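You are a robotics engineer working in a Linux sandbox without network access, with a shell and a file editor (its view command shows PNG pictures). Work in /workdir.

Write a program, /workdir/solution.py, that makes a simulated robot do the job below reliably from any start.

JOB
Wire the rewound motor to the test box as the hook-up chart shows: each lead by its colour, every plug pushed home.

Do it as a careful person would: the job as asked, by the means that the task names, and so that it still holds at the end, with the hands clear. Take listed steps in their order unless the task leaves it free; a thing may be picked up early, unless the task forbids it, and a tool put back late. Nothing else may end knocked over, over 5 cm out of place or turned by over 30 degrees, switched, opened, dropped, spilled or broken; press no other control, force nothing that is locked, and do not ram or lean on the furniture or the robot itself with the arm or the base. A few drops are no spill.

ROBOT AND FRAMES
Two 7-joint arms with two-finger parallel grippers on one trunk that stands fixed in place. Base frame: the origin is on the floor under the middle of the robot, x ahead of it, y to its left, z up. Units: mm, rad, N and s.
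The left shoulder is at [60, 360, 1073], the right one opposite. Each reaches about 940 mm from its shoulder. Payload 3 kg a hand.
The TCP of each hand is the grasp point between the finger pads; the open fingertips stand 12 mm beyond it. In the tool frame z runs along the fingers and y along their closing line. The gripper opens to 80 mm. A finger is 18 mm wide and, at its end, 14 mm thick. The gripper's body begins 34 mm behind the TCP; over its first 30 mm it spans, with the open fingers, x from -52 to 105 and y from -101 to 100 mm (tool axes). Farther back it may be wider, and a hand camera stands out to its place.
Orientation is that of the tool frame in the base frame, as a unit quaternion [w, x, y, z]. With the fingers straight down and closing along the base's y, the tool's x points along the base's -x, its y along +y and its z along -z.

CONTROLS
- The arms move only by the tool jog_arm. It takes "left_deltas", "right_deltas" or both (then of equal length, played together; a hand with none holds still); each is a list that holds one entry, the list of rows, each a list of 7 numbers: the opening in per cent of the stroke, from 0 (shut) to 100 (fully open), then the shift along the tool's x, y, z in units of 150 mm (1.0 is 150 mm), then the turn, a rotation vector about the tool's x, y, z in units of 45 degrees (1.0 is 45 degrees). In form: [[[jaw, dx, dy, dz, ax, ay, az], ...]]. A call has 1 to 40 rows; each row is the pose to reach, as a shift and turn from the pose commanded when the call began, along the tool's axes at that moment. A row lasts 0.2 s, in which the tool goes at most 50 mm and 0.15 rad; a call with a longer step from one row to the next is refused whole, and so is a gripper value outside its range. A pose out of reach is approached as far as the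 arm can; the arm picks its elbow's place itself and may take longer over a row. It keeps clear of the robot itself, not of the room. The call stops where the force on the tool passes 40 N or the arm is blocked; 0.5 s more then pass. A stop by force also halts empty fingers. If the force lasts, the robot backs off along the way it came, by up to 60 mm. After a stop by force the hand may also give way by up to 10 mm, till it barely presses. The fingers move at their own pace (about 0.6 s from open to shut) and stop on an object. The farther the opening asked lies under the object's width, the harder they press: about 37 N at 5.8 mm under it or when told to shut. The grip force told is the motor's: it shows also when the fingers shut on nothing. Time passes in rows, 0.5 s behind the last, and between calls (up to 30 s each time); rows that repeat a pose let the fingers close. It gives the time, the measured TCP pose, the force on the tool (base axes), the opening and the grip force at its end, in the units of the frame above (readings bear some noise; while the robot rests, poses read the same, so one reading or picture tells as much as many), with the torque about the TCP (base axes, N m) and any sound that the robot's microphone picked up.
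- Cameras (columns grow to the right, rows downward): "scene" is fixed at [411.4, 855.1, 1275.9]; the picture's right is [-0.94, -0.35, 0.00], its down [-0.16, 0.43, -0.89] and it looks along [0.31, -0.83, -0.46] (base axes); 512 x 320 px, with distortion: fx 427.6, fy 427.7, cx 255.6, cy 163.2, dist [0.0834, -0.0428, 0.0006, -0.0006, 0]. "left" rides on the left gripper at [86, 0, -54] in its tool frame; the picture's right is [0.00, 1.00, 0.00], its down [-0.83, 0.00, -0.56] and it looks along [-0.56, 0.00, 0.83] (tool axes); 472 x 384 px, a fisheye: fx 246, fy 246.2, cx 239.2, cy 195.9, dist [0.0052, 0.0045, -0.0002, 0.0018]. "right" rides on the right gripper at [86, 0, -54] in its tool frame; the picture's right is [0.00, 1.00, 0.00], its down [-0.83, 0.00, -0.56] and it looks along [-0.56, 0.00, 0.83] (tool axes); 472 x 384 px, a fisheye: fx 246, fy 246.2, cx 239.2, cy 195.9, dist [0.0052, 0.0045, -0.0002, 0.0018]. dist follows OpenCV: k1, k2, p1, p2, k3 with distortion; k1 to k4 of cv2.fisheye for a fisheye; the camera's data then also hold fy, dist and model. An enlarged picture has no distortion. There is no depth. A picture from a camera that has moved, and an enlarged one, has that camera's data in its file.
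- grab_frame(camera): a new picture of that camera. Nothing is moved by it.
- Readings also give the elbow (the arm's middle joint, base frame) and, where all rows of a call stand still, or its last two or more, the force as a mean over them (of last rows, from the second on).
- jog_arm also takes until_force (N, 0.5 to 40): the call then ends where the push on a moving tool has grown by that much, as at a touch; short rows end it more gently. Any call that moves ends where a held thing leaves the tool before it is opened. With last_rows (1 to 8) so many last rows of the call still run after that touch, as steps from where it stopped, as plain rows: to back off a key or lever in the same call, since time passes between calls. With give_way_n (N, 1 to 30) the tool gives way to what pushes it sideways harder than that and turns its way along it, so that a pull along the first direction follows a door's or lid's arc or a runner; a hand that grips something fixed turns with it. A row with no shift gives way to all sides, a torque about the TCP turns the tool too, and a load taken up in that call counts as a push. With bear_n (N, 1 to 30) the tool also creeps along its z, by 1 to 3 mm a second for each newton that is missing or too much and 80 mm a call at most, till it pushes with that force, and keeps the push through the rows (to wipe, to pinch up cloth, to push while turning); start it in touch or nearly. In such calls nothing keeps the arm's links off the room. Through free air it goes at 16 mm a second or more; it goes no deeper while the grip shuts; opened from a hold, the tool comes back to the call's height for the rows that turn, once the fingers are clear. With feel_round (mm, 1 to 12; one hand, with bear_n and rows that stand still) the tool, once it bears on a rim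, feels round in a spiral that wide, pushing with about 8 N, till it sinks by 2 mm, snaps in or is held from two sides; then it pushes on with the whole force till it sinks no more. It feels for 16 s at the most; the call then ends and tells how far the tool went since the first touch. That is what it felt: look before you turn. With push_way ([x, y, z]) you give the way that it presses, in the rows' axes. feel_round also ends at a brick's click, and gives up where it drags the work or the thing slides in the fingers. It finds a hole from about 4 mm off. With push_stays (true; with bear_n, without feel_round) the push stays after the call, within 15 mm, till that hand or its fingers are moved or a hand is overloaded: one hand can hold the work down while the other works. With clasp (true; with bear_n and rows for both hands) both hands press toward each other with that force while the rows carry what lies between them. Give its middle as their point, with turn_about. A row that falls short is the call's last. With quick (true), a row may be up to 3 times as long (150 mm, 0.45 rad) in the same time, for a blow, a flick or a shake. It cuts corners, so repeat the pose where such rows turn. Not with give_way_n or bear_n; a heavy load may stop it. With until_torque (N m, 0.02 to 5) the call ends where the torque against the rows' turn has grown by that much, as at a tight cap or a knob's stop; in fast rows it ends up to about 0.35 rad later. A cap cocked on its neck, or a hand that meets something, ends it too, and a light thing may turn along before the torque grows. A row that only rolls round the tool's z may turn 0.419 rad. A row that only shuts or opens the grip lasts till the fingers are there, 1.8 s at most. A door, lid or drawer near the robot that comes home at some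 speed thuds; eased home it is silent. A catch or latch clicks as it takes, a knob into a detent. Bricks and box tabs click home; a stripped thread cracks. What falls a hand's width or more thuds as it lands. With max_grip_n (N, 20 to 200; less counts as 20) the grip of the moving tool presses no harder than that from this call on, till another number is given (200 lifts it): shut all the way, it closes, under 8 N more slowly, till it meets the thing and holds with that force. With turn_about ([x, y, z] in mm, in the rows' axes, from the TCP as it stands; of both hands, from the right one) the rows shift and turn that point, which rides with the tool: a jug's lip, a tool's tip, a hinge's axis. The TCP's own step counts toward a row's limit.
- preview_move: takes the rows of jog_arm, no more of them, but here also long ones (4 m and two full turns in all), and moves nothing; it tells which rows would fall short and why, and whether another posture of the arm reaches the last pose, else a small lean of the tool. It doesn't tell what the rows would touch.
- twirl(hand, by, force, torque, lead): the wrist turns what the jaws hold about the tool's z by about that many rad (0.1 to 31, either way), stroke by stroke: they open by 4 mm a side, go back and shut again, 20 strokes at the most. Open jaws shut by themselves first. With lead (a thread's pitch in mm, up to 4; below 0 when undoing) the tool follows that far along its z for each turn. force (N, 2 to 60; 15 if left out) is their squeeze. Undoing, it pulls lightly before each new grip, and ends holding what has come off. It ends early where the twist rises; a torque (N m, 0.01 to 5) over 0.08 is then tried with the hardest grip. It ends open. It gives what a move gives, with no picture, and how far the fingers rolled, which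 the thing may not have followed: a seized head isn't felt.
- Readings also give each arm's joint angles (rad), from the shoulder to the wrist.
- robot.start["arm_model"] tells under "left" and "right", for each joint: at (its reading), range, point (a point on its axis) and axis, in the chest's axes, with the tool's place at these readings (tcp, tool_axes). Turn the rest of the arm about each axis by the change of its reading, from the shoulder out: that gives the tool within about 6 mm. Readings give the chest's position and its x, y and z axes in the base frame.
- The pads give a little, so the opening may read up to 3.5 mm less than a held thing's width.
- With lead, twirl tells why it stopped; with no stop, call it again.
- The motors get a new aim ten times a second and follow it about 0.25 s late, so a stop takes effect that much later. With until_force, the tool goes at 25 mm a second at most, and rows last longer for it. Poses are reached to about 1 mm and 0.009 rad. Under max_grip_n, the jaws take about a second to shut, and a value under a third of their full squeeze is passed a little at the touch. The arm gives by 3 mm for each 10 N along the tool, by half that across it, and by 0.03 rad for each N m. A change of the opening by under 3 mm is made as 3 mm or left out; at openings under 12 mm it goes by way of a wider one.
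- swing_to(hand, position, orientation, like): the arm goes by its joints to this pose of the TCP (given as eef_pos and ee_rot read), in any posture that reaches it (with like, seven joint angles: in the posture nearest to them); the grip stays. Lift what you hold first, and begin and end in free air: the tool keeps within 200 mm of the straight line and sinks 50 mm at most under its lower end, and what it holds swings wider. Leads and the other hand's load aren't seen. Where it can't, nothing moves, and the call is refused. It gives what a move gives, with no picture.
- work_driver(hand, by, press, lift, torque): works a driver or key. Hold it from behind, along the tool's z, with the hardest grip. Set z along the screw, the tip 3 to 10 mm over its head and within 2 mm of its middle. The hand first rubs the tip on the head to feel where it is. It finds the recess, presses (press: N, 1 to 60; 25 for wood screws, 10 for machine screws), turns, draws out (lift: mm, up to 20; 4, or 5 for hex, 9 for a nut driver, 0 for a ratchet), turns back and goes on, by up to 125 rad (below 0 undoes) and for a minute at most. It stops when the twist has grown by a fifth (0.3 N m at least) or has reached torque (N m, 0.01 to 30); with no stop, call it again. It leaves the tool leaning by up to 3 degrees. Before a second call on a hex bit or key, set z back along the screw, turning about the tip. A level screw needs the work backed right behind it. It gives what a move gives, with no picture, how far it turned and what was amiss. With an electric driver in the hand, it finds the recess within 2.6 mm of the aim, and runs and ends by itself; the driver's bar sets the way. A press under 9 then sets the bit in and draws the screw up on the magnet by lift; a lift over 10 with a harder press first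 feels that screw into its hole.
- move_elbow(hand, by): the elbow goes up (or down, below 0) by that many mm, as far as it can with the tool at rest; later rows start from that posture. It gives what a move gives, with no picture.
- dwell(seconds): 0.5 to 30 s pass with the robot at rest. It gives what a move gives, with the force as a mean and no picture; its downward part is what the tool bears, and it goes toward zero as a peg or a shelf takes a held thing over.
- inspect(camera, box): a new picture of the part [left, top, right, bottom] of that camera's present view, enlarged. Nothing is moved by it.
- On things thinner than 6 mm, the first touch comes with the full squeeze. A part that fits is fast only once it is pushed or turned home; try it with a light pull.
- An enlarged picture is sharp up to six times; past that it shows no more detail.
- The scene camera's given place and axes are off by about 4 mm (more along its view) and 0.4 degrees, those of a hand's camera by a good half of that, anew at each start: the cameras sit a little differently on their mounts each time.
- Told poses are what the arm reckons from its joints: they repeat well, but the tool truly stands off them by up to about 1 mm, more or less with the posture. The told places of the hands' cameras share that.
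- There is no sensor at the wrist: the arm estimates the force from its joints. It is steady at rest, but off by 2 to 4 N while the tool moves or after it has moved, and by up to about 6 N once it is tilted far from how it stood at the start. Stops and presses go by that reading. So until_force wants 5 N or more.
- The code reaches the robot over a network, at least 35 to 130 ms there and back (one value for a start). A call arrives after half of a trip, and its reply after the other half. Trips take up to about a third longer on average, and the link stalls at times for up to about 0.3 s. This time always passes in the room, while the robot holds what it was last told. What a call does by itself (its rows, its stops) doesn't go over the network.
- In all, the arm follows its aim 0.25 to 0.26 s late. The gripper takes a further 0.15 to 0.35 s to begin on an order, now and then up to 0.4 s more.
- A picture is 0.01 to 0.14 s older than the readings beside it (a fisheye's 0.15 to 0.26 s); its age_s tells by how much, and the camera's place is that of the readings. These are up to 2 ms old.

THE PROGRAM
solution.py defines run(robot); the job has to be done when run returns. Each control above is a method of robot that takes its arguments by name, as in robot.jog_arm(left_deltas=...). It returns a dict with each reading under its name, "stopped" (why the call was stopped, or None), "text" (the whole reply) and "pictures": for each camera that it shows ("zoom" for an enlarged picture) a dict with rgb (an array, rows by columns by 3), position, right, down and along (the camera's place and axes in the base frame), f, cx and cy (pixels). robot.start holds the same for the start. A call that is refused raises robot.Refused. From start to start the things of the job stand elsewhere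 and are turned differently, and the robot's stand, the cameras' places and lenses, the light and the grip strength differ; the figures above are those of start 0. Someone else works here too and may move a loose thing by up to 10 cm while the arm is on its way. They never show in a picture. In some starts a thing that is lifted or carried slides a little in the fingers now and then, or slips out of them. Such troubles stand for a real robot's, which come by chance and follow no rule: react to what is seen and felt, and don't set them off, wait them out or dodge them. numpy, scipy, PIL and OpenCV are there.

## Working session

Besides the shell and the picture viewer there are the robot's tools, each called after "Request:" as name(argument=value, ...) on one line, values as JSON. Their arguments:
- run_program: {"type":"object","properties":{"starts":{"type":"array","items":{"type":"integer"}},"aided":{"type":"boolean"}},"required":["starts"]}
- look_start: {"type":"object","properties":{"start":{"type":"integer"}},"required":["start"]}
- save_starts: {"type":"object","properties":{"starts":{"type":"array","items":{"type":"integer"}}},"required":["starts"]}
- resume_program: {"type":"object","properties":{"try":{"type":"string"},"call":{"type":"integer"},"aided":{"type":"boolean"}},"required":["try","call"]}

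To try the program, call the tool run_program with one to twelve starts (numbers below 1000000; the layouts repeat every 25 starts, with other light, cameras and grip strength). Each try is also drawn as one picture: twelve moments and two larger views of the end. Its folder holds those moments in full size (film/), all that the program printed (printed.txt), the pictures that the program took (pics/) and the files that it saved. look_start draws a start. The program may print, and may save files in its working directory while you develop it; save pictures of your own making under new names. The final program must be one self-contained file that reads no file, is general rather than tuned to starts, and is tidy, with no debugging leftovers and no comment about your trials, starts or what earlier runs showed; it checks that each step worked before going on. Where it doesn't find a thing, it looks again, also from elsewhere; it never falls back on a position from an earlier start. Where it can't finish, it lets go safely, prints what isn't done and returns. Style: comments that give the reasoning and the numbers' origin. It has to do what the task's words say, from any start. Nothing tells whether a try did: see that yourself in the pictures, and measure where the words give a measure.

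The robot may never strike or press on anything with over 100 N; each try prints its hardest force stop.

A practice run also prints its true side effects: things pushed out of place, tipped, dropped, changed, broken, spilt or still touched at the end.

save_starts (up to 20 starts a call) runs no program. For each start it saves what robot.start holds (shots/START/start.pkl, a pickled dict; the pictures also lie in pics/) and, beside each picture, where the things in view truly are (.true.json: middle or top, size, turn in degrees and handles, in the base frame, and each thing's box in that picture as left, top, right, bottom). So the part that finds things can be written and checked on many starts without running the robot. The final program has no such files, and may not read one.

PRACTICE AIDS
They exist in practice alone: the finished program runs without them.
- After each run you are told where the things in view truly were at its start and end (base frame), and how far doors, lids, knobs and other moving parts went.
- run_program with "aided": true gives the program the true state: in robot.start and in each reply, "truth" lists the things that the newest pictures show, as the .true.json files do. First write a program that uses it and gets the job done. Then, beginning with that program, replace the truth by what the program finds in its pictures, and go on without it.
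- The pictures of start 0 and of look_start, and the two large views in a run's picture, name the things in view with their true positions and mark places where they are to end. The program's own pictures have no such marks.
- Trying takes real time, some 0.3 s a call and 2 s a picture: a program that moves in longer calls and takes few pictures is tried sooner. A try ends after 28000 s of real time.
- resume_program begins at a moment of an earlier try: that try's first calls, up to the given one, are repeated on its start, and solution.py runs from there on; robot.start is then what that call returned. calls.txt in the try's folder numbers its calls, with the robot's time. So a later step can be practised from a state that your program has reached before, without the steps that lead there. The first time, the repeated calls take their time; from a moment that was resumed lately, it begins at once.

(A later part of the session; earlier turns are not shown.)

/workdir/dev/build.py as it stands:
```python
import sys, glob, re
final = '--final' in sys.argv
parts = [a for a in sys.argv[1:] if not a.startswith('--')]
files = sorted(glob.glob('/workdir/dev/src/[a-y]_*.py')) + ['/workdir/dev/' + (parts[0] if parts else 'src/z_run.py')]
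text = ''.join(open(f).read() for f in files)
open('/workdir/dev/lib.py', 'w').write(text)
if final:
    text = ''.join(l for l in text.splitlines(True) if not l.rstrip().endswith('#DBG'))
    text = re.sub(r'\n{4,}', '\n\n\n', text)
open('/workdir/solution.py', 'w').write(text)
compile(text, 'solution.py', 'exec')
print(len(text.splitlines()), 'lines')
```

```bash
cd /workdir/dev && python3 build.py && wc -l /workdir/solution.py && wc -l src/*.py && cat src/h_job.py
```

```text
1775 lines
1775 /workdir/solution.py
  219 src/a_geo.py
  237 src/b_arm.py
  144 src/c_bench.py
   82 src/c_chart.py
  159 src/d_plugs.py
   85 src/e_fine.py
   65 src/f_grips.py
  286 src/g_insert.py
  480 src/h_job.py
   18 src/z_run.py
 1775 total


# ---------------------------------------------------------------- the job

SCAN_BOX = (104, 0, 374, 270)       # the part of a hand's picture that its fingers leave free
# These follow from the lead's length, and from how its stiff cable arches.
HANG = 305.0                        # from the TCP that holds one plug to the tip of the other, as it hangs
SPAN = 340.0                        # a loose plug can lie no farther than this from its seated partner
SHEDDING = 470.0                    # lifted this high, a lead lets go of one that it was hooked into
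LANDING = 350.0                     # from the motor's socket to where the hanging plug is to touch down
# How far from that socket it comes to lie, and the best way there (degrees from straight ahead), for the
# middle sockets and those farther out. Beyond the box's end the cable arches wider; the last two ways part.
RESTING = ((228.0, 110.0), (168.0, 114.0), (150.0, 96.0))


class Job:
    def __init__(self, robot):
        self.hands = self.left, self.right = Hand(robot, "left"), Hand(robot, "right")
        self.failures = Trouble, robot.Refused
        self.bench = None
        self.columns = None         # by colour and row: the socket that the chart names
        self.last_seen = {}         # by colour: where a loose plug lay
        self.pluggings = {}         # by colour and row: how the plug was put in
        self.misses = []            # picks that failed: the plug's place and the tool's frame
        self.pushed = []            # colour and row, for each time that a plug was brought to its socket
        self.lanes = []             # the ways in which leads were trailed: colour and direction
        self.taken = None           # the hand that took something last, and the pose in which to put it down

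    # ------------------------------------------------------------ looking round

    def find_bench(self):
        """Finds the boxes and the chart. Gives the words beside the sockets."""
        left, right = self.hands
        left.line((600, 330, 1010), DOWN, step=45)      # out of the other hand's way
        for x, y in ((660, -70), (700, -150), (620, 20)):
            right.line((x, y, 1020), DOWN, step=45, hold=1, jaw=80)
            view = right.look()
            origin, yaw, fit = find_sockets(view, 760)
            if fit > 0.7:
                break
        else:
            raise Trouble("the two socket boxes are not in sight")
        labels = read_labels(right.zoom(origin + SOCKETS @ turn(Z, yaw).T - 20 * X, 22), origin, yaw)
        # The picture gives the height to 4 mm only; a touch beside the test box's sockets tells it exactly.
        right.line(origin - 22 * X + 45 * Z, jaw=0)
        right.line(right.aim - 28 * Z)
        touched = not right.line(right.aim - 20 * Z, step=2, until_force=6)
        top = right.p[2] - 13.6         # so far the shut fingertips stand beyond the TCP
        log("touch", top, "seen", origin)  #DBG
        right.line(right.aim + 60 * Z)
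        if not touched or abs(top - origin[2]) > 9:
            raise Trouble("the test box is not where it seemed to be")
        self.bench = left.bench = right.bench = view.bench = Bench(level(origin) + top * Z, yaw)
        self.park(right)
        left.line(self.bench.origin + (60, 200, 260), hold=1, step=45, jaw=80)
        self.bench.find_chart([view, left.look()])
        return labels

    def study_chart(self, labels):
        """Reads the chart from about 300 mm before its foot; if that leaves a doubt, from elsewhere."""
        for x, y in ((0, 0), (-50, 0), (-20, -100), (-20, 100), (-110, 0), (50, 0)):
            for view in self.scan(self.bench.chart_foot + (285 + x, y, 0), tilts=(-38,)):
                columns = read_chart(view, labels)
                if columns:
                    return columns
        raise Trouble("the chart could not be read")

    def survey(self):
        """Finds out what is to be done, and where the leads lie."""
        self.columns = self.study_chart(self.find_bench())
        print("The chart asks for " + "; ".join(
            f"{colour} from {self.socket_name(colour, TEST)} to {self.socket_name(colour, MOTOR)}" for colour in COLOURS)
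            + " (counted from the left).")
        for side in (1, -1):
            views = self.scan(self.bench.origin + (70, side * 260, -BOX_HEIGHT))
            for colour in set(COLOURS) - set(self.last_seen):
                plugs = [plug for plug in find_plugs(self.bench, views, colour) if plug.score > 0.72]
                log("survey", colour, plugs)  #DBG
                if plugs:
                    self.last_seen[colour] = np.mean([plug.middle for plug in plugs[:2]], 0)

    def park(self, hand):
        hand.travel(np.array([480, hand.sign * 480, self.bench.table + 280]), DOWN, 200)

    def make_room(self, hand):
        """One hand works at a time; the other waits high up on its own side."""
        other = self.left if hand is self.right else self.right
        if other.sign * other.p[1] < 400 or other.p[2] < self.bench.table + 200:
            self.park(other)

    def nearest_first(self, point):
        return sorted(self.hands, key=lambda hand: -hand.sign * self.bench.local(point)[1])

    def scan(self, spot, tilts=(15, 0, -20)):
        """Two pictures of the table round a spot, from 320 mm up and 90 mm apart: enough to tell heights by."""
        for tilt in tilts:      # the more the fingers point outward, the farther the camera sees
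            R = turn(Y, tilt) @ DOWN
            # The middle of SCAN_BOX looks 23 degrees off the fingers' direction.
            eye = level(spot) + (self.bench.table + 320) * Z - 320 * np.tan(np.radians(23 - tilt)) * X
            for hand in self.nearest_first(spot):
                first, second = (eye - R @ CAMERA + way * (X + hand.sign * Y) for way in (32, -32))
                if hand.posture(second, R, spare=30) is not None and hand.posture(first, R, spare=20) is not None:
                    self.make_room(hand)
                    hand.travel(first, R, 200)
                    hand.line(jaw=80, hold=2)
                    views = [hand.look(SCAN_BOX)]
                    hand.line(second, hold=1)
                    views.append(hand.look(SCAN_BOX))
                    self.bench.note_leads(views)
                    return views
        return []

    def search(self, colour, find, sure):
        """Looks for a colour where it was last seen, then all over the table, till a find scores `sure`.

        Gives the pictures with the clearest find, and all that was found in them.
        """
        bench = self.bench
        spots = [bench.origin + (x, y, -BOX_HEIGHT)
                 for x, y in ((60, 260), (60, -260), (30, 0), (180, 30), (60, 520), (60, -520))]
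        if colour in self.last_seen:
            spots = [self.last_seen[colour]] + sorted(spots, key=lambda spot: norm(spot - self.last_seen[colour]))
        best, result = 0, ([], [])
        for spot in spots:
            if best < sure and self.within_reach_of_cable(colour, spot):
                views = self.scan(spot)
                found = find(bench, views, colour) if views else []
                found = [plug for plug in found if self.within_reach_of_cable(colour, plug.middle)]
                log("search", colour, spot, found)  #DBG
                if found and found[0].score > best:
                    best, result = found[0].score, (views, found)
                    self.last_seen[colour] = found[0].middle
        return result

    def within_reach_of_cable(self, colour, point):
        return all(norm(point - self.bench.socket(row, self.columns[colour][row])) < SPAN
                   for row in (TEST, MOTOR) if self.seated(colour, row))

    def seated(self, colour, row):
        return self.bench.plugged[row, self.columns[colour][row]]

    def home(self, colour, row):
        return self.seated(colour, row) and self.pluggings[colour, row][0].home

    # ------------------------------------------------------------ planning

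    def reaches(self, hand, plug, grip):
        """The posture in which the hand takes a plug so, if there is one and the way down to it is free."""
        p, R = grip.pose(plug, self.bench.floor(plug.middle))
        if all(fits(self.bench, p + rise * Z, R, grip.opening + 6, 4) for rise in (0, 25, 50)):
            if hand.posture(p + 90 * Z, R, roll=grip.roll) is not None:
                return hand.posture(p, R, roll=grip.roll)

    def choose_grip(self, hands, plugs, grips, views, clutter):
        """The plainest way to take one of the plugs: hand, plug and grip.

        Leads may cover the share `clutter` of the strip that a finger sweeps; a cable covers a fifth, a plug half.
        The costs are scaled so that a cable under a finger, a miss and 25 degrees of skew each count about 1.
        """
        def cost(plug, grip):
            p, R = grip.pose(plug, self.bench.floor(plug.middle))
            points = p + np.array([(x, side * y, FINGERTIP - 3) for x in (-8, -4, 0, 4, 8) for side in (-1, 1)
                                   for y in np.linspace(4, grip.opening / 2 + 15, 12)]) @ R.T
            off = norm(np.cross(points - plug.middle, plug.axis))
            # What covers a place in only one picture is a cable in the air.
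            seen = [np.min([view.sample(view.likeness(colour), points) for view in views], 0)
                    * (colour != plug.colour or off > 12) for colour in COLOURS]
            covered = 2 * np.max(seen, 0)[off > 7].mean()
            # After a miss, another plug is preferred; else another turn of the hand, or a narrower opening.
            tried = sum(grip.opening / 20 + (norm(rotvec(R.T @ R_then)) < 0.1)
                        for at, R_then in self.misses if norm(at - plug.middle) < 12)
            doubt = 5 * (1 - plug.score) + 4 * abs(plug.axis[2])
            return grip.cost + 6 * covered + 1 - abs(R[2, 2]) + doubt + tried if covered < clutter else np.inf

        best, choice = np.inf, None
        for least, plug, grip in sorted(((cost(p, g), p, g) for p in plugs for g in grips), key=lambda option: option[0]):
            for hand in hands:
                q = self.reaches(hand, plug, grip) if least < best - 0.3 else None
                if q is not None and least + 0.5 * hand.strain(q) < best:
                    best, choice = least + 0.5 * hand.strain(q), (hand, plug, grip)
        return choice

    def plan_lean(self, hand, grip, row, col):
        """Which way the hand leans while it plugs in: toward the robot, and to its shoulder if it must."""
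        socket = self.bench.socket(row, col)
        if row == MOTOR and hand.sign * (col - 2.5) > 1:      # it would trail the lead through the others
            return None
        for yaw in ((19, 10, 0, 30, 40) if row == MOTOR else (0, 10, 19)):
            lean = heading(180 - hand.sign * yaw)
            R = upright(grip.axis, lean)
            p = socket + (grip.reach - 6) * Z + 9 * lean
            if fits(self.bench, p, R, 12, 0, (row, col)) and hand.posture(p, R, spare=25) is not None:
                return lean

    def resting_places(self, colour, side, trailed):
        """Places for a lead's second plug while its first is in the motor's socket, with the way there; the best first."""
        bench, col = self.bench, self.columns[colour][MOTOR]
        distance, liked = RESTING[int(abs(col - 2.5))]
        distance, veer = (distance, 20) if trailed else (max(distance, 200), 0)     # the arching cable turns a trailed plug
        angles = np.arange(80, 121 if trailed else 137, 4.0)        # between the chart and the bench's front edge
        foot = level(bench.socket(MOTOR, col)) + (bench.table + BODY_RADIUS) * Z
        ways = heading(side * angles)
        spots, lanes = foot + distance * ways, foot + ways[:, None] * np.arange(distance - 30, LANDING, 15)[:, None]
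        room = bench.free_room(lanes, colour)
        # Room counts up to what the fingers need beside other leads, and the palm beside fixed things.
        worth = np.minimum(room[:, :5].min(1), 45) + 0.4 * np.minimum(room, 35).mean(1)
        worth += np.minimum(bench.clearance(spots), 70) - 1.2 * np.abs(angles - liked)
        worth -= sum(40 * (norm(ways - way) < 0.15) for lead, way in self.lanes if lead == colour)      # tried before
        return [(Plug(colour, spots[k], heading(side * (angles[k] + veer))), ways[k]) for k in np.argsort(-worth)]

    def open_places(self, colour, near):
        """Places in the open for a plug of a lead that is loose at both ends; roomy and near ones first."""
        bench = self.bench
        spots = (bench.origin + grid(-90, 151, -460, 461, BODY_RADIUS - BOX_HEIGHT, 30.0)).reshape(-1, 3)
        room = np.minimum(bench.free_room(spots, colour), bench.clearance(spots) - 20)
        order = np.argsort(0.05 * norm(spots - near) - np.minimum(room, 65))
        return [Plug(colour, spots[k], heading(yaw)) for k in order[:60] if room[k] > 35 for yaw in (-90.0, 90.0, 0.0)]

    # ------------------------------------------------------------ picking and putting down

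    def pick(self, hand, plug, grip, firmly=False):
        """Takes a loose plug. Gives its tip and axis in the tool frame."""
        floor = self.bench.floor(plug.middle)
        p, R = grip.pose(plug, floor)
        log("   pick", hand.side, plug, grip)  #DBG
        self.misses.append((plug.middle, R))
        self.make_room(hand)
        hand.jaw = grip.opening
        hand.travel(p + 50 * Z, R, 200, grip.roll)
        for k in range(3):      # close up, the aim is set right; and someone may have moved the plug meanwhile
            seen = refit_plug(hand.zoom([plug.at(-15), plug.at(75)], 15), plug, floor)
            log("   close", seen)  #DBG
            if seen.score < (0.45 if k else 0.6):
                raise Trouble(f"the {plug.colour} plug is not where it was seen")
            moved, plug = norm(seen.middle - plug.middle), seen
            p, R = grip.pose(plug, floor)
            hand.line(p + 14 * Z, R, step=5, hold=1, until_force=12)
            if moved < 3 and k > 0:
                break
        # The fingertips go down onto the table. The force is only an estimate, so one stop may be a false one.
        for _ in range(2):
            if hand.line(p - 1.5 * Z, R, step=2, until_force=8) or hand.p[2] < p[2] + 1:
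                break
        if hand.p[2] > p[2] + (2.5 if firmly else 6):
            raise Trouble(f"something lies under the fingers beside the {plug.colour} plug")
        hand.grip(0)
        log("   gripped", hand.width, "z", hand.p[2] - p[2], hand.q)  #DBG
        if not (on_body(hand) if plug.probes is PLUG_PROBES else 1 < hand.width < 5):       # a cable is 4 mm thick
            hand.grip(grip.opening)
            raise Trouble(f"the fingers did not close on the {plug.colour} lead alone")
        self.misses.pop()
        self.taken = hand, p, R, grip
        axis = unit(plug.axis @ hand.R * (1, 0, 1)) if grip.skew == 0 else grip.axis
        tip = ((plug.at(grip.reach) - hand.p) @ hand.R + grip.reach * axis) * (1, 0, 1)
        log("   prior", tip, axis)  #DBG
        return tip, axis

    def put_down(self, hand, p, R, grip):
        # In the leaning grip the lead is loose at its other end, and can pass over the loops of the others.
        hand.travel(p + 20 * Z, R, LOOP_HEIGHT if grip.angle == LEANING.angle else 110, grip.roll)
        hand.line(p + 1.5 * Z, step=4, until_force=8)
        hand.grip(24)

    def recover(self):
        """After a step that failed: what a hand holds goes back to the table, or else down where it is."""
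        for hand in self.hands:
            if hand.holds() and self.taken and self.taken[0] is hand:
                with suppress(*self.failures):
                    self.put_down(*self.taken)
            if hand.holds():
                hand.line(level(hand.aim) + (self.bench.table + 20) * Z, step=5, until_force=8)
            if hand.jaw == 0:
                hand.grip(24)

    def trail(self, plugging, colour):
        """Carries the first plug to the motor's box so that the second comes to lie where it can be taken."""
        hand, bench = plugging.hand, self.bench
        places = self.resting_places(colour, hand.sign, trailed=True)
        place, way = next(((place, way) for place, way in places
                           if any(self.reaches(hand, place, grip) is not None for grip in SQUARE.variants(30)[::2])), places[0])
        self.last_seen[colour] = place.middle
        self.lanes.append((colour, way))
        hand.rise(bench.table + SHEDDING)
        # The cable leaves the hand on its far side, and hangs about 55 mm beyond the TCP.
        landing = level(plugging.socket) + LANDING * way - 55 * X + bench.table * Z
        hand.travel(landing + (HANG + 30) * Z, DOWN, HANG + 17)
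        # Let down slowly, the swinging plug first touches at the middle of its swing, and stays there.
        # Then it is tipped over, and dragged the last way, which lines it up. The lower the hand
        # stays, the farther from the boxes the plug is left; so it passes in front of the seated plugs.
        R, before = plugging.attitude(), plugging.socket - 28 * X
        low = plugging.free_height(before + 170 * way, before + 14 * Z, R)
        end = level(before) + low * Z - R @ plugging.tip
        log("   rest", place, "way", np.degrees(np.arctan2(way[1], way[0])), "low", low - bench.origin[2])  #DBG
        for p, R_there, step in ((landing + (HANG - 30) * Z - 20 * way, DOWN, 3), (end + 170 * way, R, 18), (end, R, 15)):
            if not hand.line(p, R_there, step):
                raise Trouble(f"the hand was stopped as it carried the {colour} lead")
        log("   trailed", hand.p - end, hand.q)  #DBG

    def draw_out(self, hand, colour):
        """Lays a lead that hangs from the hand straight on the table, beside the boxes."""
        lanes = self.bench.origin + grid(-60, 101, 200, 451, -BOX_HEIGHT, 20.0) * (1, hand.sign, 1)
        lane = lanes[np.minimum(self.bench.free_room(lanes, colour), 60).mean(1).argmax()]
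        hand.travel(lane[0] + (HANG + 30) * Z, DOWN, HANG + 17)
        hand.line(lane[-4] + 90 * Z, step=12)
        hand.line(lane[-1] + 30 * Z, step=12)
        hand.grip(24)
        self.last_seen[colour] = lane[5]

    # ------------------------------------------------------------ the steps for one lead

    def seat(self, plugging, colour):
        """Carries a held plug to its socket and pushes it home."""
        for _ in range(2):      # carried anew, its own cable falls another way
            if plugging.row == MOTOR:
                self.trail(plugging, colour)
            else:
                R = plugging.attitude()
                plugging.hand.travel(plugging.socket + 70 * Z - 15 * X - R @ plugging.tip, R, 110)
            self.pushed.append((colour, plugging.row))
            if plugging.run(fussy=self.pushed.count(self.pushed[-1]) < 5):      # in the end, any snap is better than none
                return
        raise Trouble("the plug did not go home")

    def plug_in(self, hand, plug, grip, row, lean):
        plugging = Plugging(hand, row, self.columns[plug.colour][row], lean, *self.pick(hand, plug, grip, firmly=True))
        if row == TEST:     # should it have to be put down again, it is laid so that its cable runs straight
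            places = (place for place, _ in self.resting_places(plug.colour, hand.sign, trailed=False))
            place = next((place for place in places if self.reaches(hand, place, SQUARE) is not None), None)
            if place:
                self.taken = hand, *SQUARE.pose(place, self.bench.table), SQUARE
                self.last_seen[plug.colour] = place.middle
        self.pluggings[plug.colour, row] = plugging, self.taken
        self.misses.append((plug.middle, hand.R))       # it stands if the plug does not go in
        self.seat(plugging, plug.colour)
        self.misses.pop()

    def pull_out(self, colour, row):
        plugging, taken = self.pluggings[colour, row]
        hand, self.taken = plugging.hand, None
        self.make_room(hand)
        plugging.undo()
        hand.rise(hand.aim[2] + plugging.depth() + 50)      # over the seated plugs
        # Another lead's loop may have been shut in behind the plug, so the hand leaves gently.
        if not hand.line(hand.aim + 130 * unit(level(taken[1] - hand.p)), step=5, until_force=12):
            raise Trouble("a cable is caught between the fingers")
        self.taken = taken
        return plugging

    def unplug(self, colour, row):
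        """Pulls a plug out, and carries it over the loose one, which would catch on other leads if it were dragged."""
        plugging = self.pull_out(colour, row)
        plugging.hand.travel(level(self.last_seen[colour]) + (self.bench.table + LOOP_HEIGHT) * Z, DOWN, 130)
        return plugging

    def lay_again(self, colour):
        """The second plug can't be taken: the first comes out again, and the lead is trailed another way."""
        log("   lay again", colour)  #DBG
        self.seat(self.unplug(colour, MOTOR), colour)

    def fetch_by_cable(self, colour):
        """Neither plug can be taken: the lead is lifted by its cable and drawn out."""
        views, stretches = self.search(colour, find_cable, 0.4)
        stretches += [Plug(colour, s.middle, -s.axis, s.score, s.probes) for s in stretches]
        choice = self.choose_grip(self.hands, stretches, CABLE_GRIPS, views, 0.5)
        if not choice:
            raise Trouble(f"no part of the {colour} lead is within reach")
        self.pick(*choice)
        self.draw_out(choice[0], colour)

    def advance(self, colour, finish):
        """One step with a lead; tells if it is done.

        Without `finish`, it is done when it is in the motor's box and its other plug lies ready to be taken.
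        """
        for row in (TEST, MOTOR):
            if self.seated(colour, row) and not self.home(colour, row):     # it had to be left standing in its socket
                self.pull_out(colour, row)
                self.put_down(*self.taken)
        if self.seated(colour, TEST):
            if not self.seated(colour, MOTOR):      # that end has been pulled out: the lead is begun anew
                self.last_seen[colour] = self.bench.socket(MOTOR, self.columns[colour][MOTOR])
                self.draw_out(self.unplug(colour, TEST).hand, colour)
            return self.seated(colour, TEST)
        row, wanted = (TEST, SQUARE) if self.seated(colour, MOTOR) else (MOTOR, LEANING)
        log("=====", colour, row, finish)  #DBG
        views, plugs = self.search(colour, find_plugs, 0.74)
        leans = {hand: self.plan_lean(hand, wanted, row, self.columns[colour][row]) for hand in self.hands}
        able = [hand for hand in self.hands if leans[hand] is not None]
        if not able:
            raise Trouble(f"no hand gets at the {colour} lead's socket")
        # Two plugs that lie against each other share their misses.
        missed = {plug: sum(norm(at - plug.middle) < 25 for at, _ in self.misses) for plug in plugs}
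        choice = self.choose_grip(able, [plug for plug in plugs if missed[plug] < 2], wanted.variants(30), views, 0.13)
        if choice:
            if row == TEST and not finish:
                log("   ready", choice[0].side, choice[1:])  #DBG
                return True
            self.plug_in(*choice, row, leans[choice[0]])
            return row == TEST
        choice = self.choose_grip(self.hands, [plug for plug in plugs if missed[plug] < 3], ANY_GRIPS, views, 0.35)
        if not (choice and self.move(*choice, row, wanted, able)):
            (self.lay_again if row == TEST else self.fetch_by_cable)(colour)
        return False

    def move(self, hand, plug, grip, row, wanted, able):
        """Lays a plug where one of the `able` hands can take it with the `wanted` grip; tells if there is such a place."""
        straight = Grip(grip.angle, grip.reach)
        if row == TEST:
            places = [place for place, _ in self.resting_places(plug.colour, hand.sign, trailed=False)]
        else:
            places = self.open_places(plug.colour, plug.middle)
        for place in places:
            handy = any(self.reaches(other, place, wanted) is not None for other in able)
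            if handy and self.reaches(hand, place, straight) is not None:
                log("   move to", place)  #DBG
                self.pick(hand, plug, grip)
                self.last_seen[plug.colour] = place.middle
                self.put_down(hand, *straight.pose(place, self.bench.table), straight)
                return True
        return False

    # ------------------------------------------------------------ the whole job

    def work_on(self, colour, finish):
        for _ in range(7):
            try:
                if self.advance(colour, finish):
                    return
            except self.failures as trouble:
                print(f"With the {colour} lead, {trouble}; looking again.")
                self.recover()

    def wire(self):
        """From the middle outward, so that the hand never passes a seated plug's cable on its way in.

        A finished lead falls into a loop toward the side that it came from, and would cover the motor's
        outer sockets. So the four outer leads go into the motor's box first, and are finished from the top down.
        """
        leads = sorted(COLOURS, key=lambda colour: abs(self.columns[colour][MOTOR] - 2.4))
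        for group in (leads[:2], leads[2:]):
            for colour in group:
                if not self.home(colour, MOTOR):
                    self.work_on(colour, finish=False)
            for colour in reversed(group):
                self.work_on(colour, finish=True)

    def check(self):
        """Tells if each socket still holds its plug. The look is aslant: from above, a black plug is like a bare collar."""
        bench = self.bench
        views = self.scan(bench.origin + (80, 0, -BOX_HEIGHT), tilts=(-12,))
        bare = np.array([[[emptiness(view, bench.socket(row, col)) for col in range(6)] for row in (TEST, MOTOR)]
                         for view in views])
        log("check", bare[0].ravel(), bare[1].ravel(), [hand.heard.count("pop") for hand in self.hands])  #DBG
        # A cable may hide a collar in one picture. But a plug pops as it comes out; if none did, both must agree.
        popped = any("pop" in hand.heard for hand in self.hands)
        bench.plugged &= (bare.max(0) if popped else bare.min(0)) < 0.7
        return not self.missing()

    def clear_hands(self):
        """Puts down what is still held, and takes both hands away."""
        if self.bench is None:      # then they are still high up and empty
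            return
        for step in (self.recover, lambda: self.park(self.left), lambda: self.park(self.right)):
            try:
                step()
            except self.failures as trouble:
                print(f"As the hands were cleared, {trouble}.")

    def socket_name(self, colour, row):
        return f"{('test', 'motor')[row]} socket {self.columns[colour][row] + 1}"

    def missing(self):
        return [f"the {colour} lead in {self.socket_name(colour, row)}" for colour in COLOURS for row in (TEST, MOTOR)
                if not self.home(colour, row)]

    def report(self):
        if not self.columns:
            print("Not done: no lead is plugged in, since the boxes and the chart were not made out.")
        else:
            print("Not done: " + ", ".join(self.missing()) + "." if self.missing() else "All twelve plugs have snapped home.")
```

```bash
cd /workdir/dev && cat src/g_insert.py src/z_run.py
```

```text
# ---------------------------------------------------------------- from the fingers into a socket

# Where to try (along the view, across it). A pin finds its hole from 0.8 mm off, and the
# pictures leave more doubt along the view.
POKE_STEP = 1.15
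POKES = [(POKE_STEP * k, 0) for k in (0, -1, 1, -2, 2, -3, -4, 3)] + [(-0.6, 1), (0.6, -1), (-0.6, -1), (0.6, 1)]
GIVE = 0.62         # mm that the outstretched arm and the pads yield for each newton
# Pushes, as force and sway. Push fits take up to about 25 N, and the pads begin to slide at 28.
PUSHES = [(14, 0), (18, 0), (20, 1), (22, 2), (24, 3), (26, 4), (26, 5), (27, 3), (27, 4)]
SHOULDER_PUSHES = [(16, 2), (20, 4), (24, 4), (27, 3), (30, 3)]
PULLS = [(-12, 0), (-17, 1), (-21, 2), (-25, 3), (-28, 4)]


class Plugging:
    """A hand that holds a plug, and the socket that the plug belongs in."""

    def __init__(self, hand, row, col, lean, tip, axis):
        self.hand, self.bench = hand, hand.bench
        self.row, self.col, self.socket = row, col, hand.bench.socket(row, col)
        self.lean, self.side = lean, np.cross(Z, lean)
        # Pushed up, the arm yields outward too, by a fifth as much, and would tilt the plug; each push leans against that.
        self.way = 0.2 * unit(level(hand.kin.shoulder - self.socket)) - Z
        self.tip, self.axis = tip, axis         # of the plug, in the tool frame
        self.hole, self.rest_force = self.socket, hand.force
        self.last_pose, self.home = None, False

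    def pin(self):
        return self.hand.p + self.hand.R @ self.tip

    def depth(self):
        return self.hole[2] - self.pin()[2]

    def attitude(self):
        """The tool frame for the way in. Two degrees off upright, the leaning grip's camera clears the test box."""
        return turn(self.side, -2 * (self.row == MOTOR)) @ upright(self.axis, self.lean)

    def rel(self, p):  #DBG
        return np.array([p @ self.lean, p @ self.side, p[2]])  #DBG

    def free_height(self, start, end, R):
        """The lowest height, from that of `end` up, at which the pin can go level from `start` to `end`."""
        way = end + np.linspace(0, 1, 12)[:, None] * level(start - end)
        for rise in (0, 8, 16, 30, 45, 60):
            if all(fits(self.bench, at - R @ self.tip, R, 12, 3) and self.bench.clearance(at) > 6 for at in way + rise * Z):
                break
        return end[2] + rise

    def glide(self, target, R, hold=0):
        """Takes the pin's tip level to a place, over whatever stands between."""
        hand = self.hand
        start = hand.aim + hand.aim_R @ self.tip
        z = self.free_height(start, target, R)
        for at in (level(start) + max(z, start[2]) * Z, level(target) + z * Z, target):
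            p = at - R @ self.tip
            if norm(p - hand.aim) > 0.1 and not hand.line(p, R, hold=hold * (norm(at - target) < 0.1)):
                raise Trouble("the hand was stopped on its way to the socket")

    def glimpse(self):
        if not on_body(self.hand):
            raise Trouble("the plug has slipped in the fingers")
        return self.hand.look(box_round(np.array([self.tip + 8 * self.axis, self.tip - 60 * self.axis]), 12))

    def see_plug(self, tilt):
        """Measures how the plug sits in the fingers, against three backgrounds; it may have turned by about `tilt`."""
        start, R = self.pin(), self.attitude()
        views = [self.glimpse()]
        for back, way in ((7, 1), (14, -1)):
            self.glide(start + back * self.lean + 5 * way * self.side, turn(Z, 5 * way) @ R)
            views.append(self.glimpse())
        # The camera sits about 2.5 mm off on its mount, and lengthwise the pick adds as much.
        self.tip, self.axis = measure_held(views, self.tip, self.axis, (3.5, 1.2, 2.5, tilt, 1.0))
        if self.attitude()[2, 2] > 0.12:        # with the fingers pointing up by 7 degrees, the wrist nears the table
            raise Trouble("the plug sits too far aslant in the fingers")

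    def see_hole(self, R):
        """The socket as the camera that sees the plug sees it, so that the camera's own errors cancel; and its eye."""
        # Under a square grip the plug itself hides the hole from lower down.
        over = self.socket + (14 if self.row == MOTOR else 28) * Z
        looks = []
        for aside, up in ((0, 0), (14, 6), (-14, 6), (0, 24)):      # a cable may hang in the way
            self.glide(over + aside * self.side + up * Z, R, hold=2)
            view = self.hand.zoom(self.socket, 39)
            looks.append((*measure_socket(view, self.socket), view.eye))
            log("   socket", self.rel(looks[-1][0] - self.socket), "clear", looks[-1][1])  #DBG
            if looks[-1][1] > 0.5:
                break
        hole, clear, eye = max(looks, key=lambda look: look[1])
        if clear < 0.36:
            raise Trouble("something covers the socket")
        return hole, eye

    def locate_hole(self, side):
        """Finds the hole by sight, and the box's top by a touch on the given side of it."""
        hand, R = self.hand, self.attitude()
        hole, eye = self.see_hole(R)
        self.rest_force = hand.force
        # The picture gives the direction to the hole well, but not its distance. The pin, set
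        # on the collar beside the hole, gives the height at which that direction meets the box.
        beside = level(hole + 4.5 * side * self.side) - R @ self.tip
        if not hand.line(beside + (hole[2] + 8) * Z, step=6):
            raise Trouble("the hand met something over the socket")
        if hand.line(beside + (hole[2] - 20) * Z, step=1, until_force=6):
            raise Trouble("the pin did not meet the box")
        before = self.pin()  #DBG
        # The touch may have pushed the plug back between the pads.
        self.tip, self.axis = measure_held([self.glimpse()], self.tip, self.axis, (2.0, 0.4, 0.5, 0.6, 0.5))
        ray, rise = hole - eye, self.pin()[2] - hole[2]
        shift = level(ray) * rise / ray[2]
        # The collar's size in the picture tells its distance to 3 mm as well. The leaning
        # grip's flat view triples any error of the touch, so there the two are blended.
        self.hole = hole + rise * Z + unit(shift) * min(norm(shift), 3) * (0.7 if self.row == MOTOR else 1)
        has_room = fits(self.bench, hand.p - 4 * Z, hand.R, 12, 0)
        self.sized = hole  #DBG
        log("   hole touch", self.rel(self.hole - hole), "tip moved", self.rel(self.pin() - before), "tilt", self.rel(R @ self.axis), "reach", hand.p[2] - self.socket[2])  #DBG
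        hand.line(level(hand.aim) + (hand.p[2] + 4) * Z, R)
        if not has_room:
            raise Trouble("the plug has shifted so far in the fingers that the hand would meet a box")

    def find_hole(self):
        """Pokes till the pin sinks in; gives how far off that was along the view, or None.

        In a miss the arm yields the last 5.5 mm of the stroke, which is a push of 9 N.
        """
        hand, R = self.hand, self.attitude()
        top = 0
        for deep, side in POKES:
            spot = self.hole + deep * self.lean + side * self.side - R @ self.tip
            stroke = [hand.aim - (spot[2] + 4 - hand.aim[2]) * self.way]
            stroke += [spot + down * self.way for down in (-4, -3, -2, -1, 0, 1, 2.5, 4, 5.5)]
            hand.rows([(p, R) for p in stroke], pressing=True)
            if hand.stopped:
                raise Trouble("the hand met something beside the socket")
            # Each miss may shift the plug a little in the pads, so a hit is told from the miss before.
            if self.depth() > top + 2.0:
                log("   poke", deep, side, self.rel(self.pin() - self.hole), self.rel(hand.force - self.rest_force))  #DBG
                return deep
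            top = np.clip(self.depth(), 0, top + 0.4)
            log("    miss", self.rel(self.pin() - self.hole), self.rel(hand.force - self.rest_force))  #DBG
        return None

    def sink(self, off):
        """Slides the pin in as far as it goes freely, 10 mm, and turns the hand up round the plug to make room.

        In the leaning grip the camera would meet the test box; in the square one the palm, if the plug has slid back.
        """
        hand = self.hand
        if self.row == MOTOR:
            angle = max(np.degrees(np.arccos(-hand.aim_R[2, 2])) - STEEP_ANGLE, 0)
        else:
            angle = 12 * (hand.p[2] + self.depth() - PIN - self.socket[2] < 21)
        log("   steepen", angle)  #DBG
        pivot = (self.tip - 36 * self.axis) * (1, 0, 1)       # the middle of the pads' hold
        pads = hand.p + hand.R @ pivot
        stem = self.pin() - pads
        # A hole that was found more than one poke off tells of a tilted plug; the hand goes back to right it.
        back = (np.clip(off, -POKE_STEP, POKE_STEP) - off) * self.lean
        steps = [(turn(self.side, -part * angle), min(3 * part, 1) * back - down * Z)
                 for part, down in ((0.05, 1.5), (0.1, 3), (0.2, 4.5), (0.45, 4.5), (0.7, 4.5), (1, 4.5))]
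        hand.rows([(pads + T @ (hand.aim - pads) + shift, T @ hand.aim_R) for T, shift in steps], pressing=True)
        # The hole has kept the plug upright.
        self.tip, self.axis = pivot + stem @ hand.R, unit(-Z @ hand.R * (1, 0, 1))

    def press(self, stages, sound="snap"):
        """Pushes with each (force, sway) in turn; below 0 the force pulls.

        Gives how far the plug went in the two pushes up to the sound, or None if it was not heard.
        The snap comes 3 mm before the end, so the pushes go on while the plug does.
        """
        hand, since = self.hand, len(self.hand.heard)
        depths, leap = [self.depth()] * 2, None
        for force, sway in stages:
            move = GIVE * (force - (hand.force - self.rest_force)[2]) * self.way
            places = [hand.aim + move * s for s in np.linspace(0.2, 1, 5)]
            # A pin that stands a little aslant jams. Swayed to and fro it passes through upright, and goes on.
            places += [places[-1] + sway * (np.sin(a) * self.lean + 0.3 * np.sin(2 * a) * self.side)
                       for a in np.linspace(0, 2 * np.pi, 17)[1:] if sway]
            hand.rows([(p, hand.aim_R) for p in places], pressing=True)
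            log("   press", force, sway, self.rel(self.pin() - self.hole), self.rel(hand.force - self.rest_force), hand.width)  #DBG
            depths.append(self.depth())
            # A pin that is not 6 mm in after a hard, swayed push stands beside the hole; more would tip the plug over.
            # Past the pin's length it is the pads that slide, and the hand would come down on the bench.
            least, most = 6 if force > 21 else -4, PIN + 0.5
            if leap is None and sound in hand.heard[since:]:
                leap, most = depths[-1] - depths[-3], PIN + 3
            if (leap is not None and depths[-1] < depths[-2] + 0.5) or hand.stopped or not least < depths[-1] < most:
                break
        return leap

    def pull(self):
        """Pulls the plug out of its catch; tells if it came."""
        hand, heard = self.hand, self.hand.heard
        popped = self.press(PULLS, "pop") is not None
        hand.heard = heard          # that pop was meant
        return on_body(hand) and (popped or self.depth() < 2)

    def sweep(self):
        """Pushes a cable off the socket: the pin spirals outward, just over the box, as far as the next plugs allow."""
        R = self.attitude()
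        middle = self.hole + 2 * Z - R @ self.tip
        self.hand.line(middle, R, step=4)
        self.hand.rows([(middle + min(a / 30, 11) * heading(a), R) for a in range(0, 720, 30)])
        self.hand.line(middle + 14 * Z)

    def let_go(self):
        """Takes the push off first, so that the arm does not spring on as the fingers open."""
        self.hand.line(self.hand.p, step=5, hold=1, pressing=True)
        self.hand.grip(20)

    def back_off(self):
        self.let_go()
        self.hand.line(self.hand.aim - 45 * self.hand.aim_R[:, 2], step=5, until_force=12)

    def press_on_shoulder(self):
        """For a fit that is tighter than the pads hold: they take the tail and bear on the body's rear face."""
        hand = self.hand
        self.let_go()
        R = hand.aim_R
        # The pads' lowest edge is set just over that face.
        low = np.array([9.0, 0, FINGERTIP]) if self.row == MOTOR else np.array([-9.0, 0, self.tip[2]])
        stem = level(hand.p + hand.R @ (self.tip * (1, 0, 1))) + self.hole[2] * Z
        hand.line(stem + (BODY_END + 1) * Z - R @ low, hold=1)
        hand.grip(7)
        if not hand.line(hand.aim - (PIN + 4) * Z, step=1, until_force=6):
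            hand.grip(0)
            self.tip = low + (-BODY_END * Z) @ R
            if self.press(SHOULDER_PUSHES) is not None:
                return
        self.back_off()
        raise Trouble("the plug did not snap home")

    def lift_out(self):
        hand = self.hand
        hand.line(level(hand.p) + (hand.p[2] + self.depth() + 16) * Z, step=2.5, pressing=True)
        self.bench.plugged[self.row, self.col] = not on_body(hand)

    def push_home(self):
        """Seeks the hole and pushes till the plug snaps. Tells if a cable may be trapped under its rim."""
        hand = self.hand
        # A tilt toward the camera hardly shows, so a large one is believed only once the hole has been missed.
        # The second plug's tail is often held up a little by its arching cable.
        for side, tilt in ((1, 1.5 if self.row == MOTOR else 2.8), (-1, 6)):
            self.see_plug(tilt)
            self.locate_hole(side)
            off = self.find_hole()
            if off is not None:
                self.sink(off)
                leap = self.press(PUSHES)
                log("   DATA", hand.side, self.row, "sized", self.rel(self.pin() - self.sized), "touch", self.rel(self.pin() - self.hole), "leap", leap)  #DBG
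                self.last_pose = hand.p + (self.depth() - PIN) * Z, hand.aim_R, self.tip, self.axis
                self.bench.plugged[self.row, self.col] = True
                if leap is not None:
                    return leap < 3     # a free plug leaps its last 4 mm; on a cable it creeps through the snap
                if self.depth() > PIN and not hand.stopped:     # the hand went the whole way, so the pads have slid
                    self.press_on_shoulder()
                    return False
            self.lift_out()
        raise Trouble("the plug did not go into its socket")

    def run(self, fussy):
        """From near the socket into it. If `fussy`, a plug on a cable is pulled out again; tells if it was left in."""
        if self.push_home() and fussy and self.pull():
            self.lift_out()
            self.sweep()
            return False
        self.home = True
        self.back_off()
        return True

    def undo(self):
        """Takes the plug in the socket as it was last held, and pulls it out."""
        hand = self.hand
        p, R, self.tip, self.axis = self.last_pose
        hand.rise(self.bench.table + TAUT_HEIGHT)
        hand.grip(0)        # open fingers would come down astride a cable
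        hand.travel(p - 45 * R[:, 2], R, LOOP_HEIGHT)
        hand.grip(20)
        hand.line(p + 2 * R[:, 2], step=4, until_force=10)
        self.rest_force = hand.force
        hand.grip(0)
        self.tip = (self.hole - PIN * Z - hand.p) @ hand.R
        if not (on_body(hand) and self.pull()):
            self.back_off()
            raise Trouble("the plug would not come out again")
        self.bench.plugged[self.row, self.col] = self.home = False


def run(robot):
    job = Job(robot)
    for _ in range(3):      # each round takes up what the one before has left undone
        try:
            if not job.last_seen:
                job.survey()
            job.wire()
            if job.check():
                break
        except Exception as trouble:        # whatever it is, the hands are to end empty and clear
            print(f"The work was held up: {trouble}.")
            import traceback; traceback.print_exc()  #DBG
            job.clear_hands()
    job.clear_hands()
    job.report()
    log('DONE', job.bench.plugged.sum(), job.bench.plugged.astype(int).tolist(), job.left.time, job.right.time)  #DBG
```

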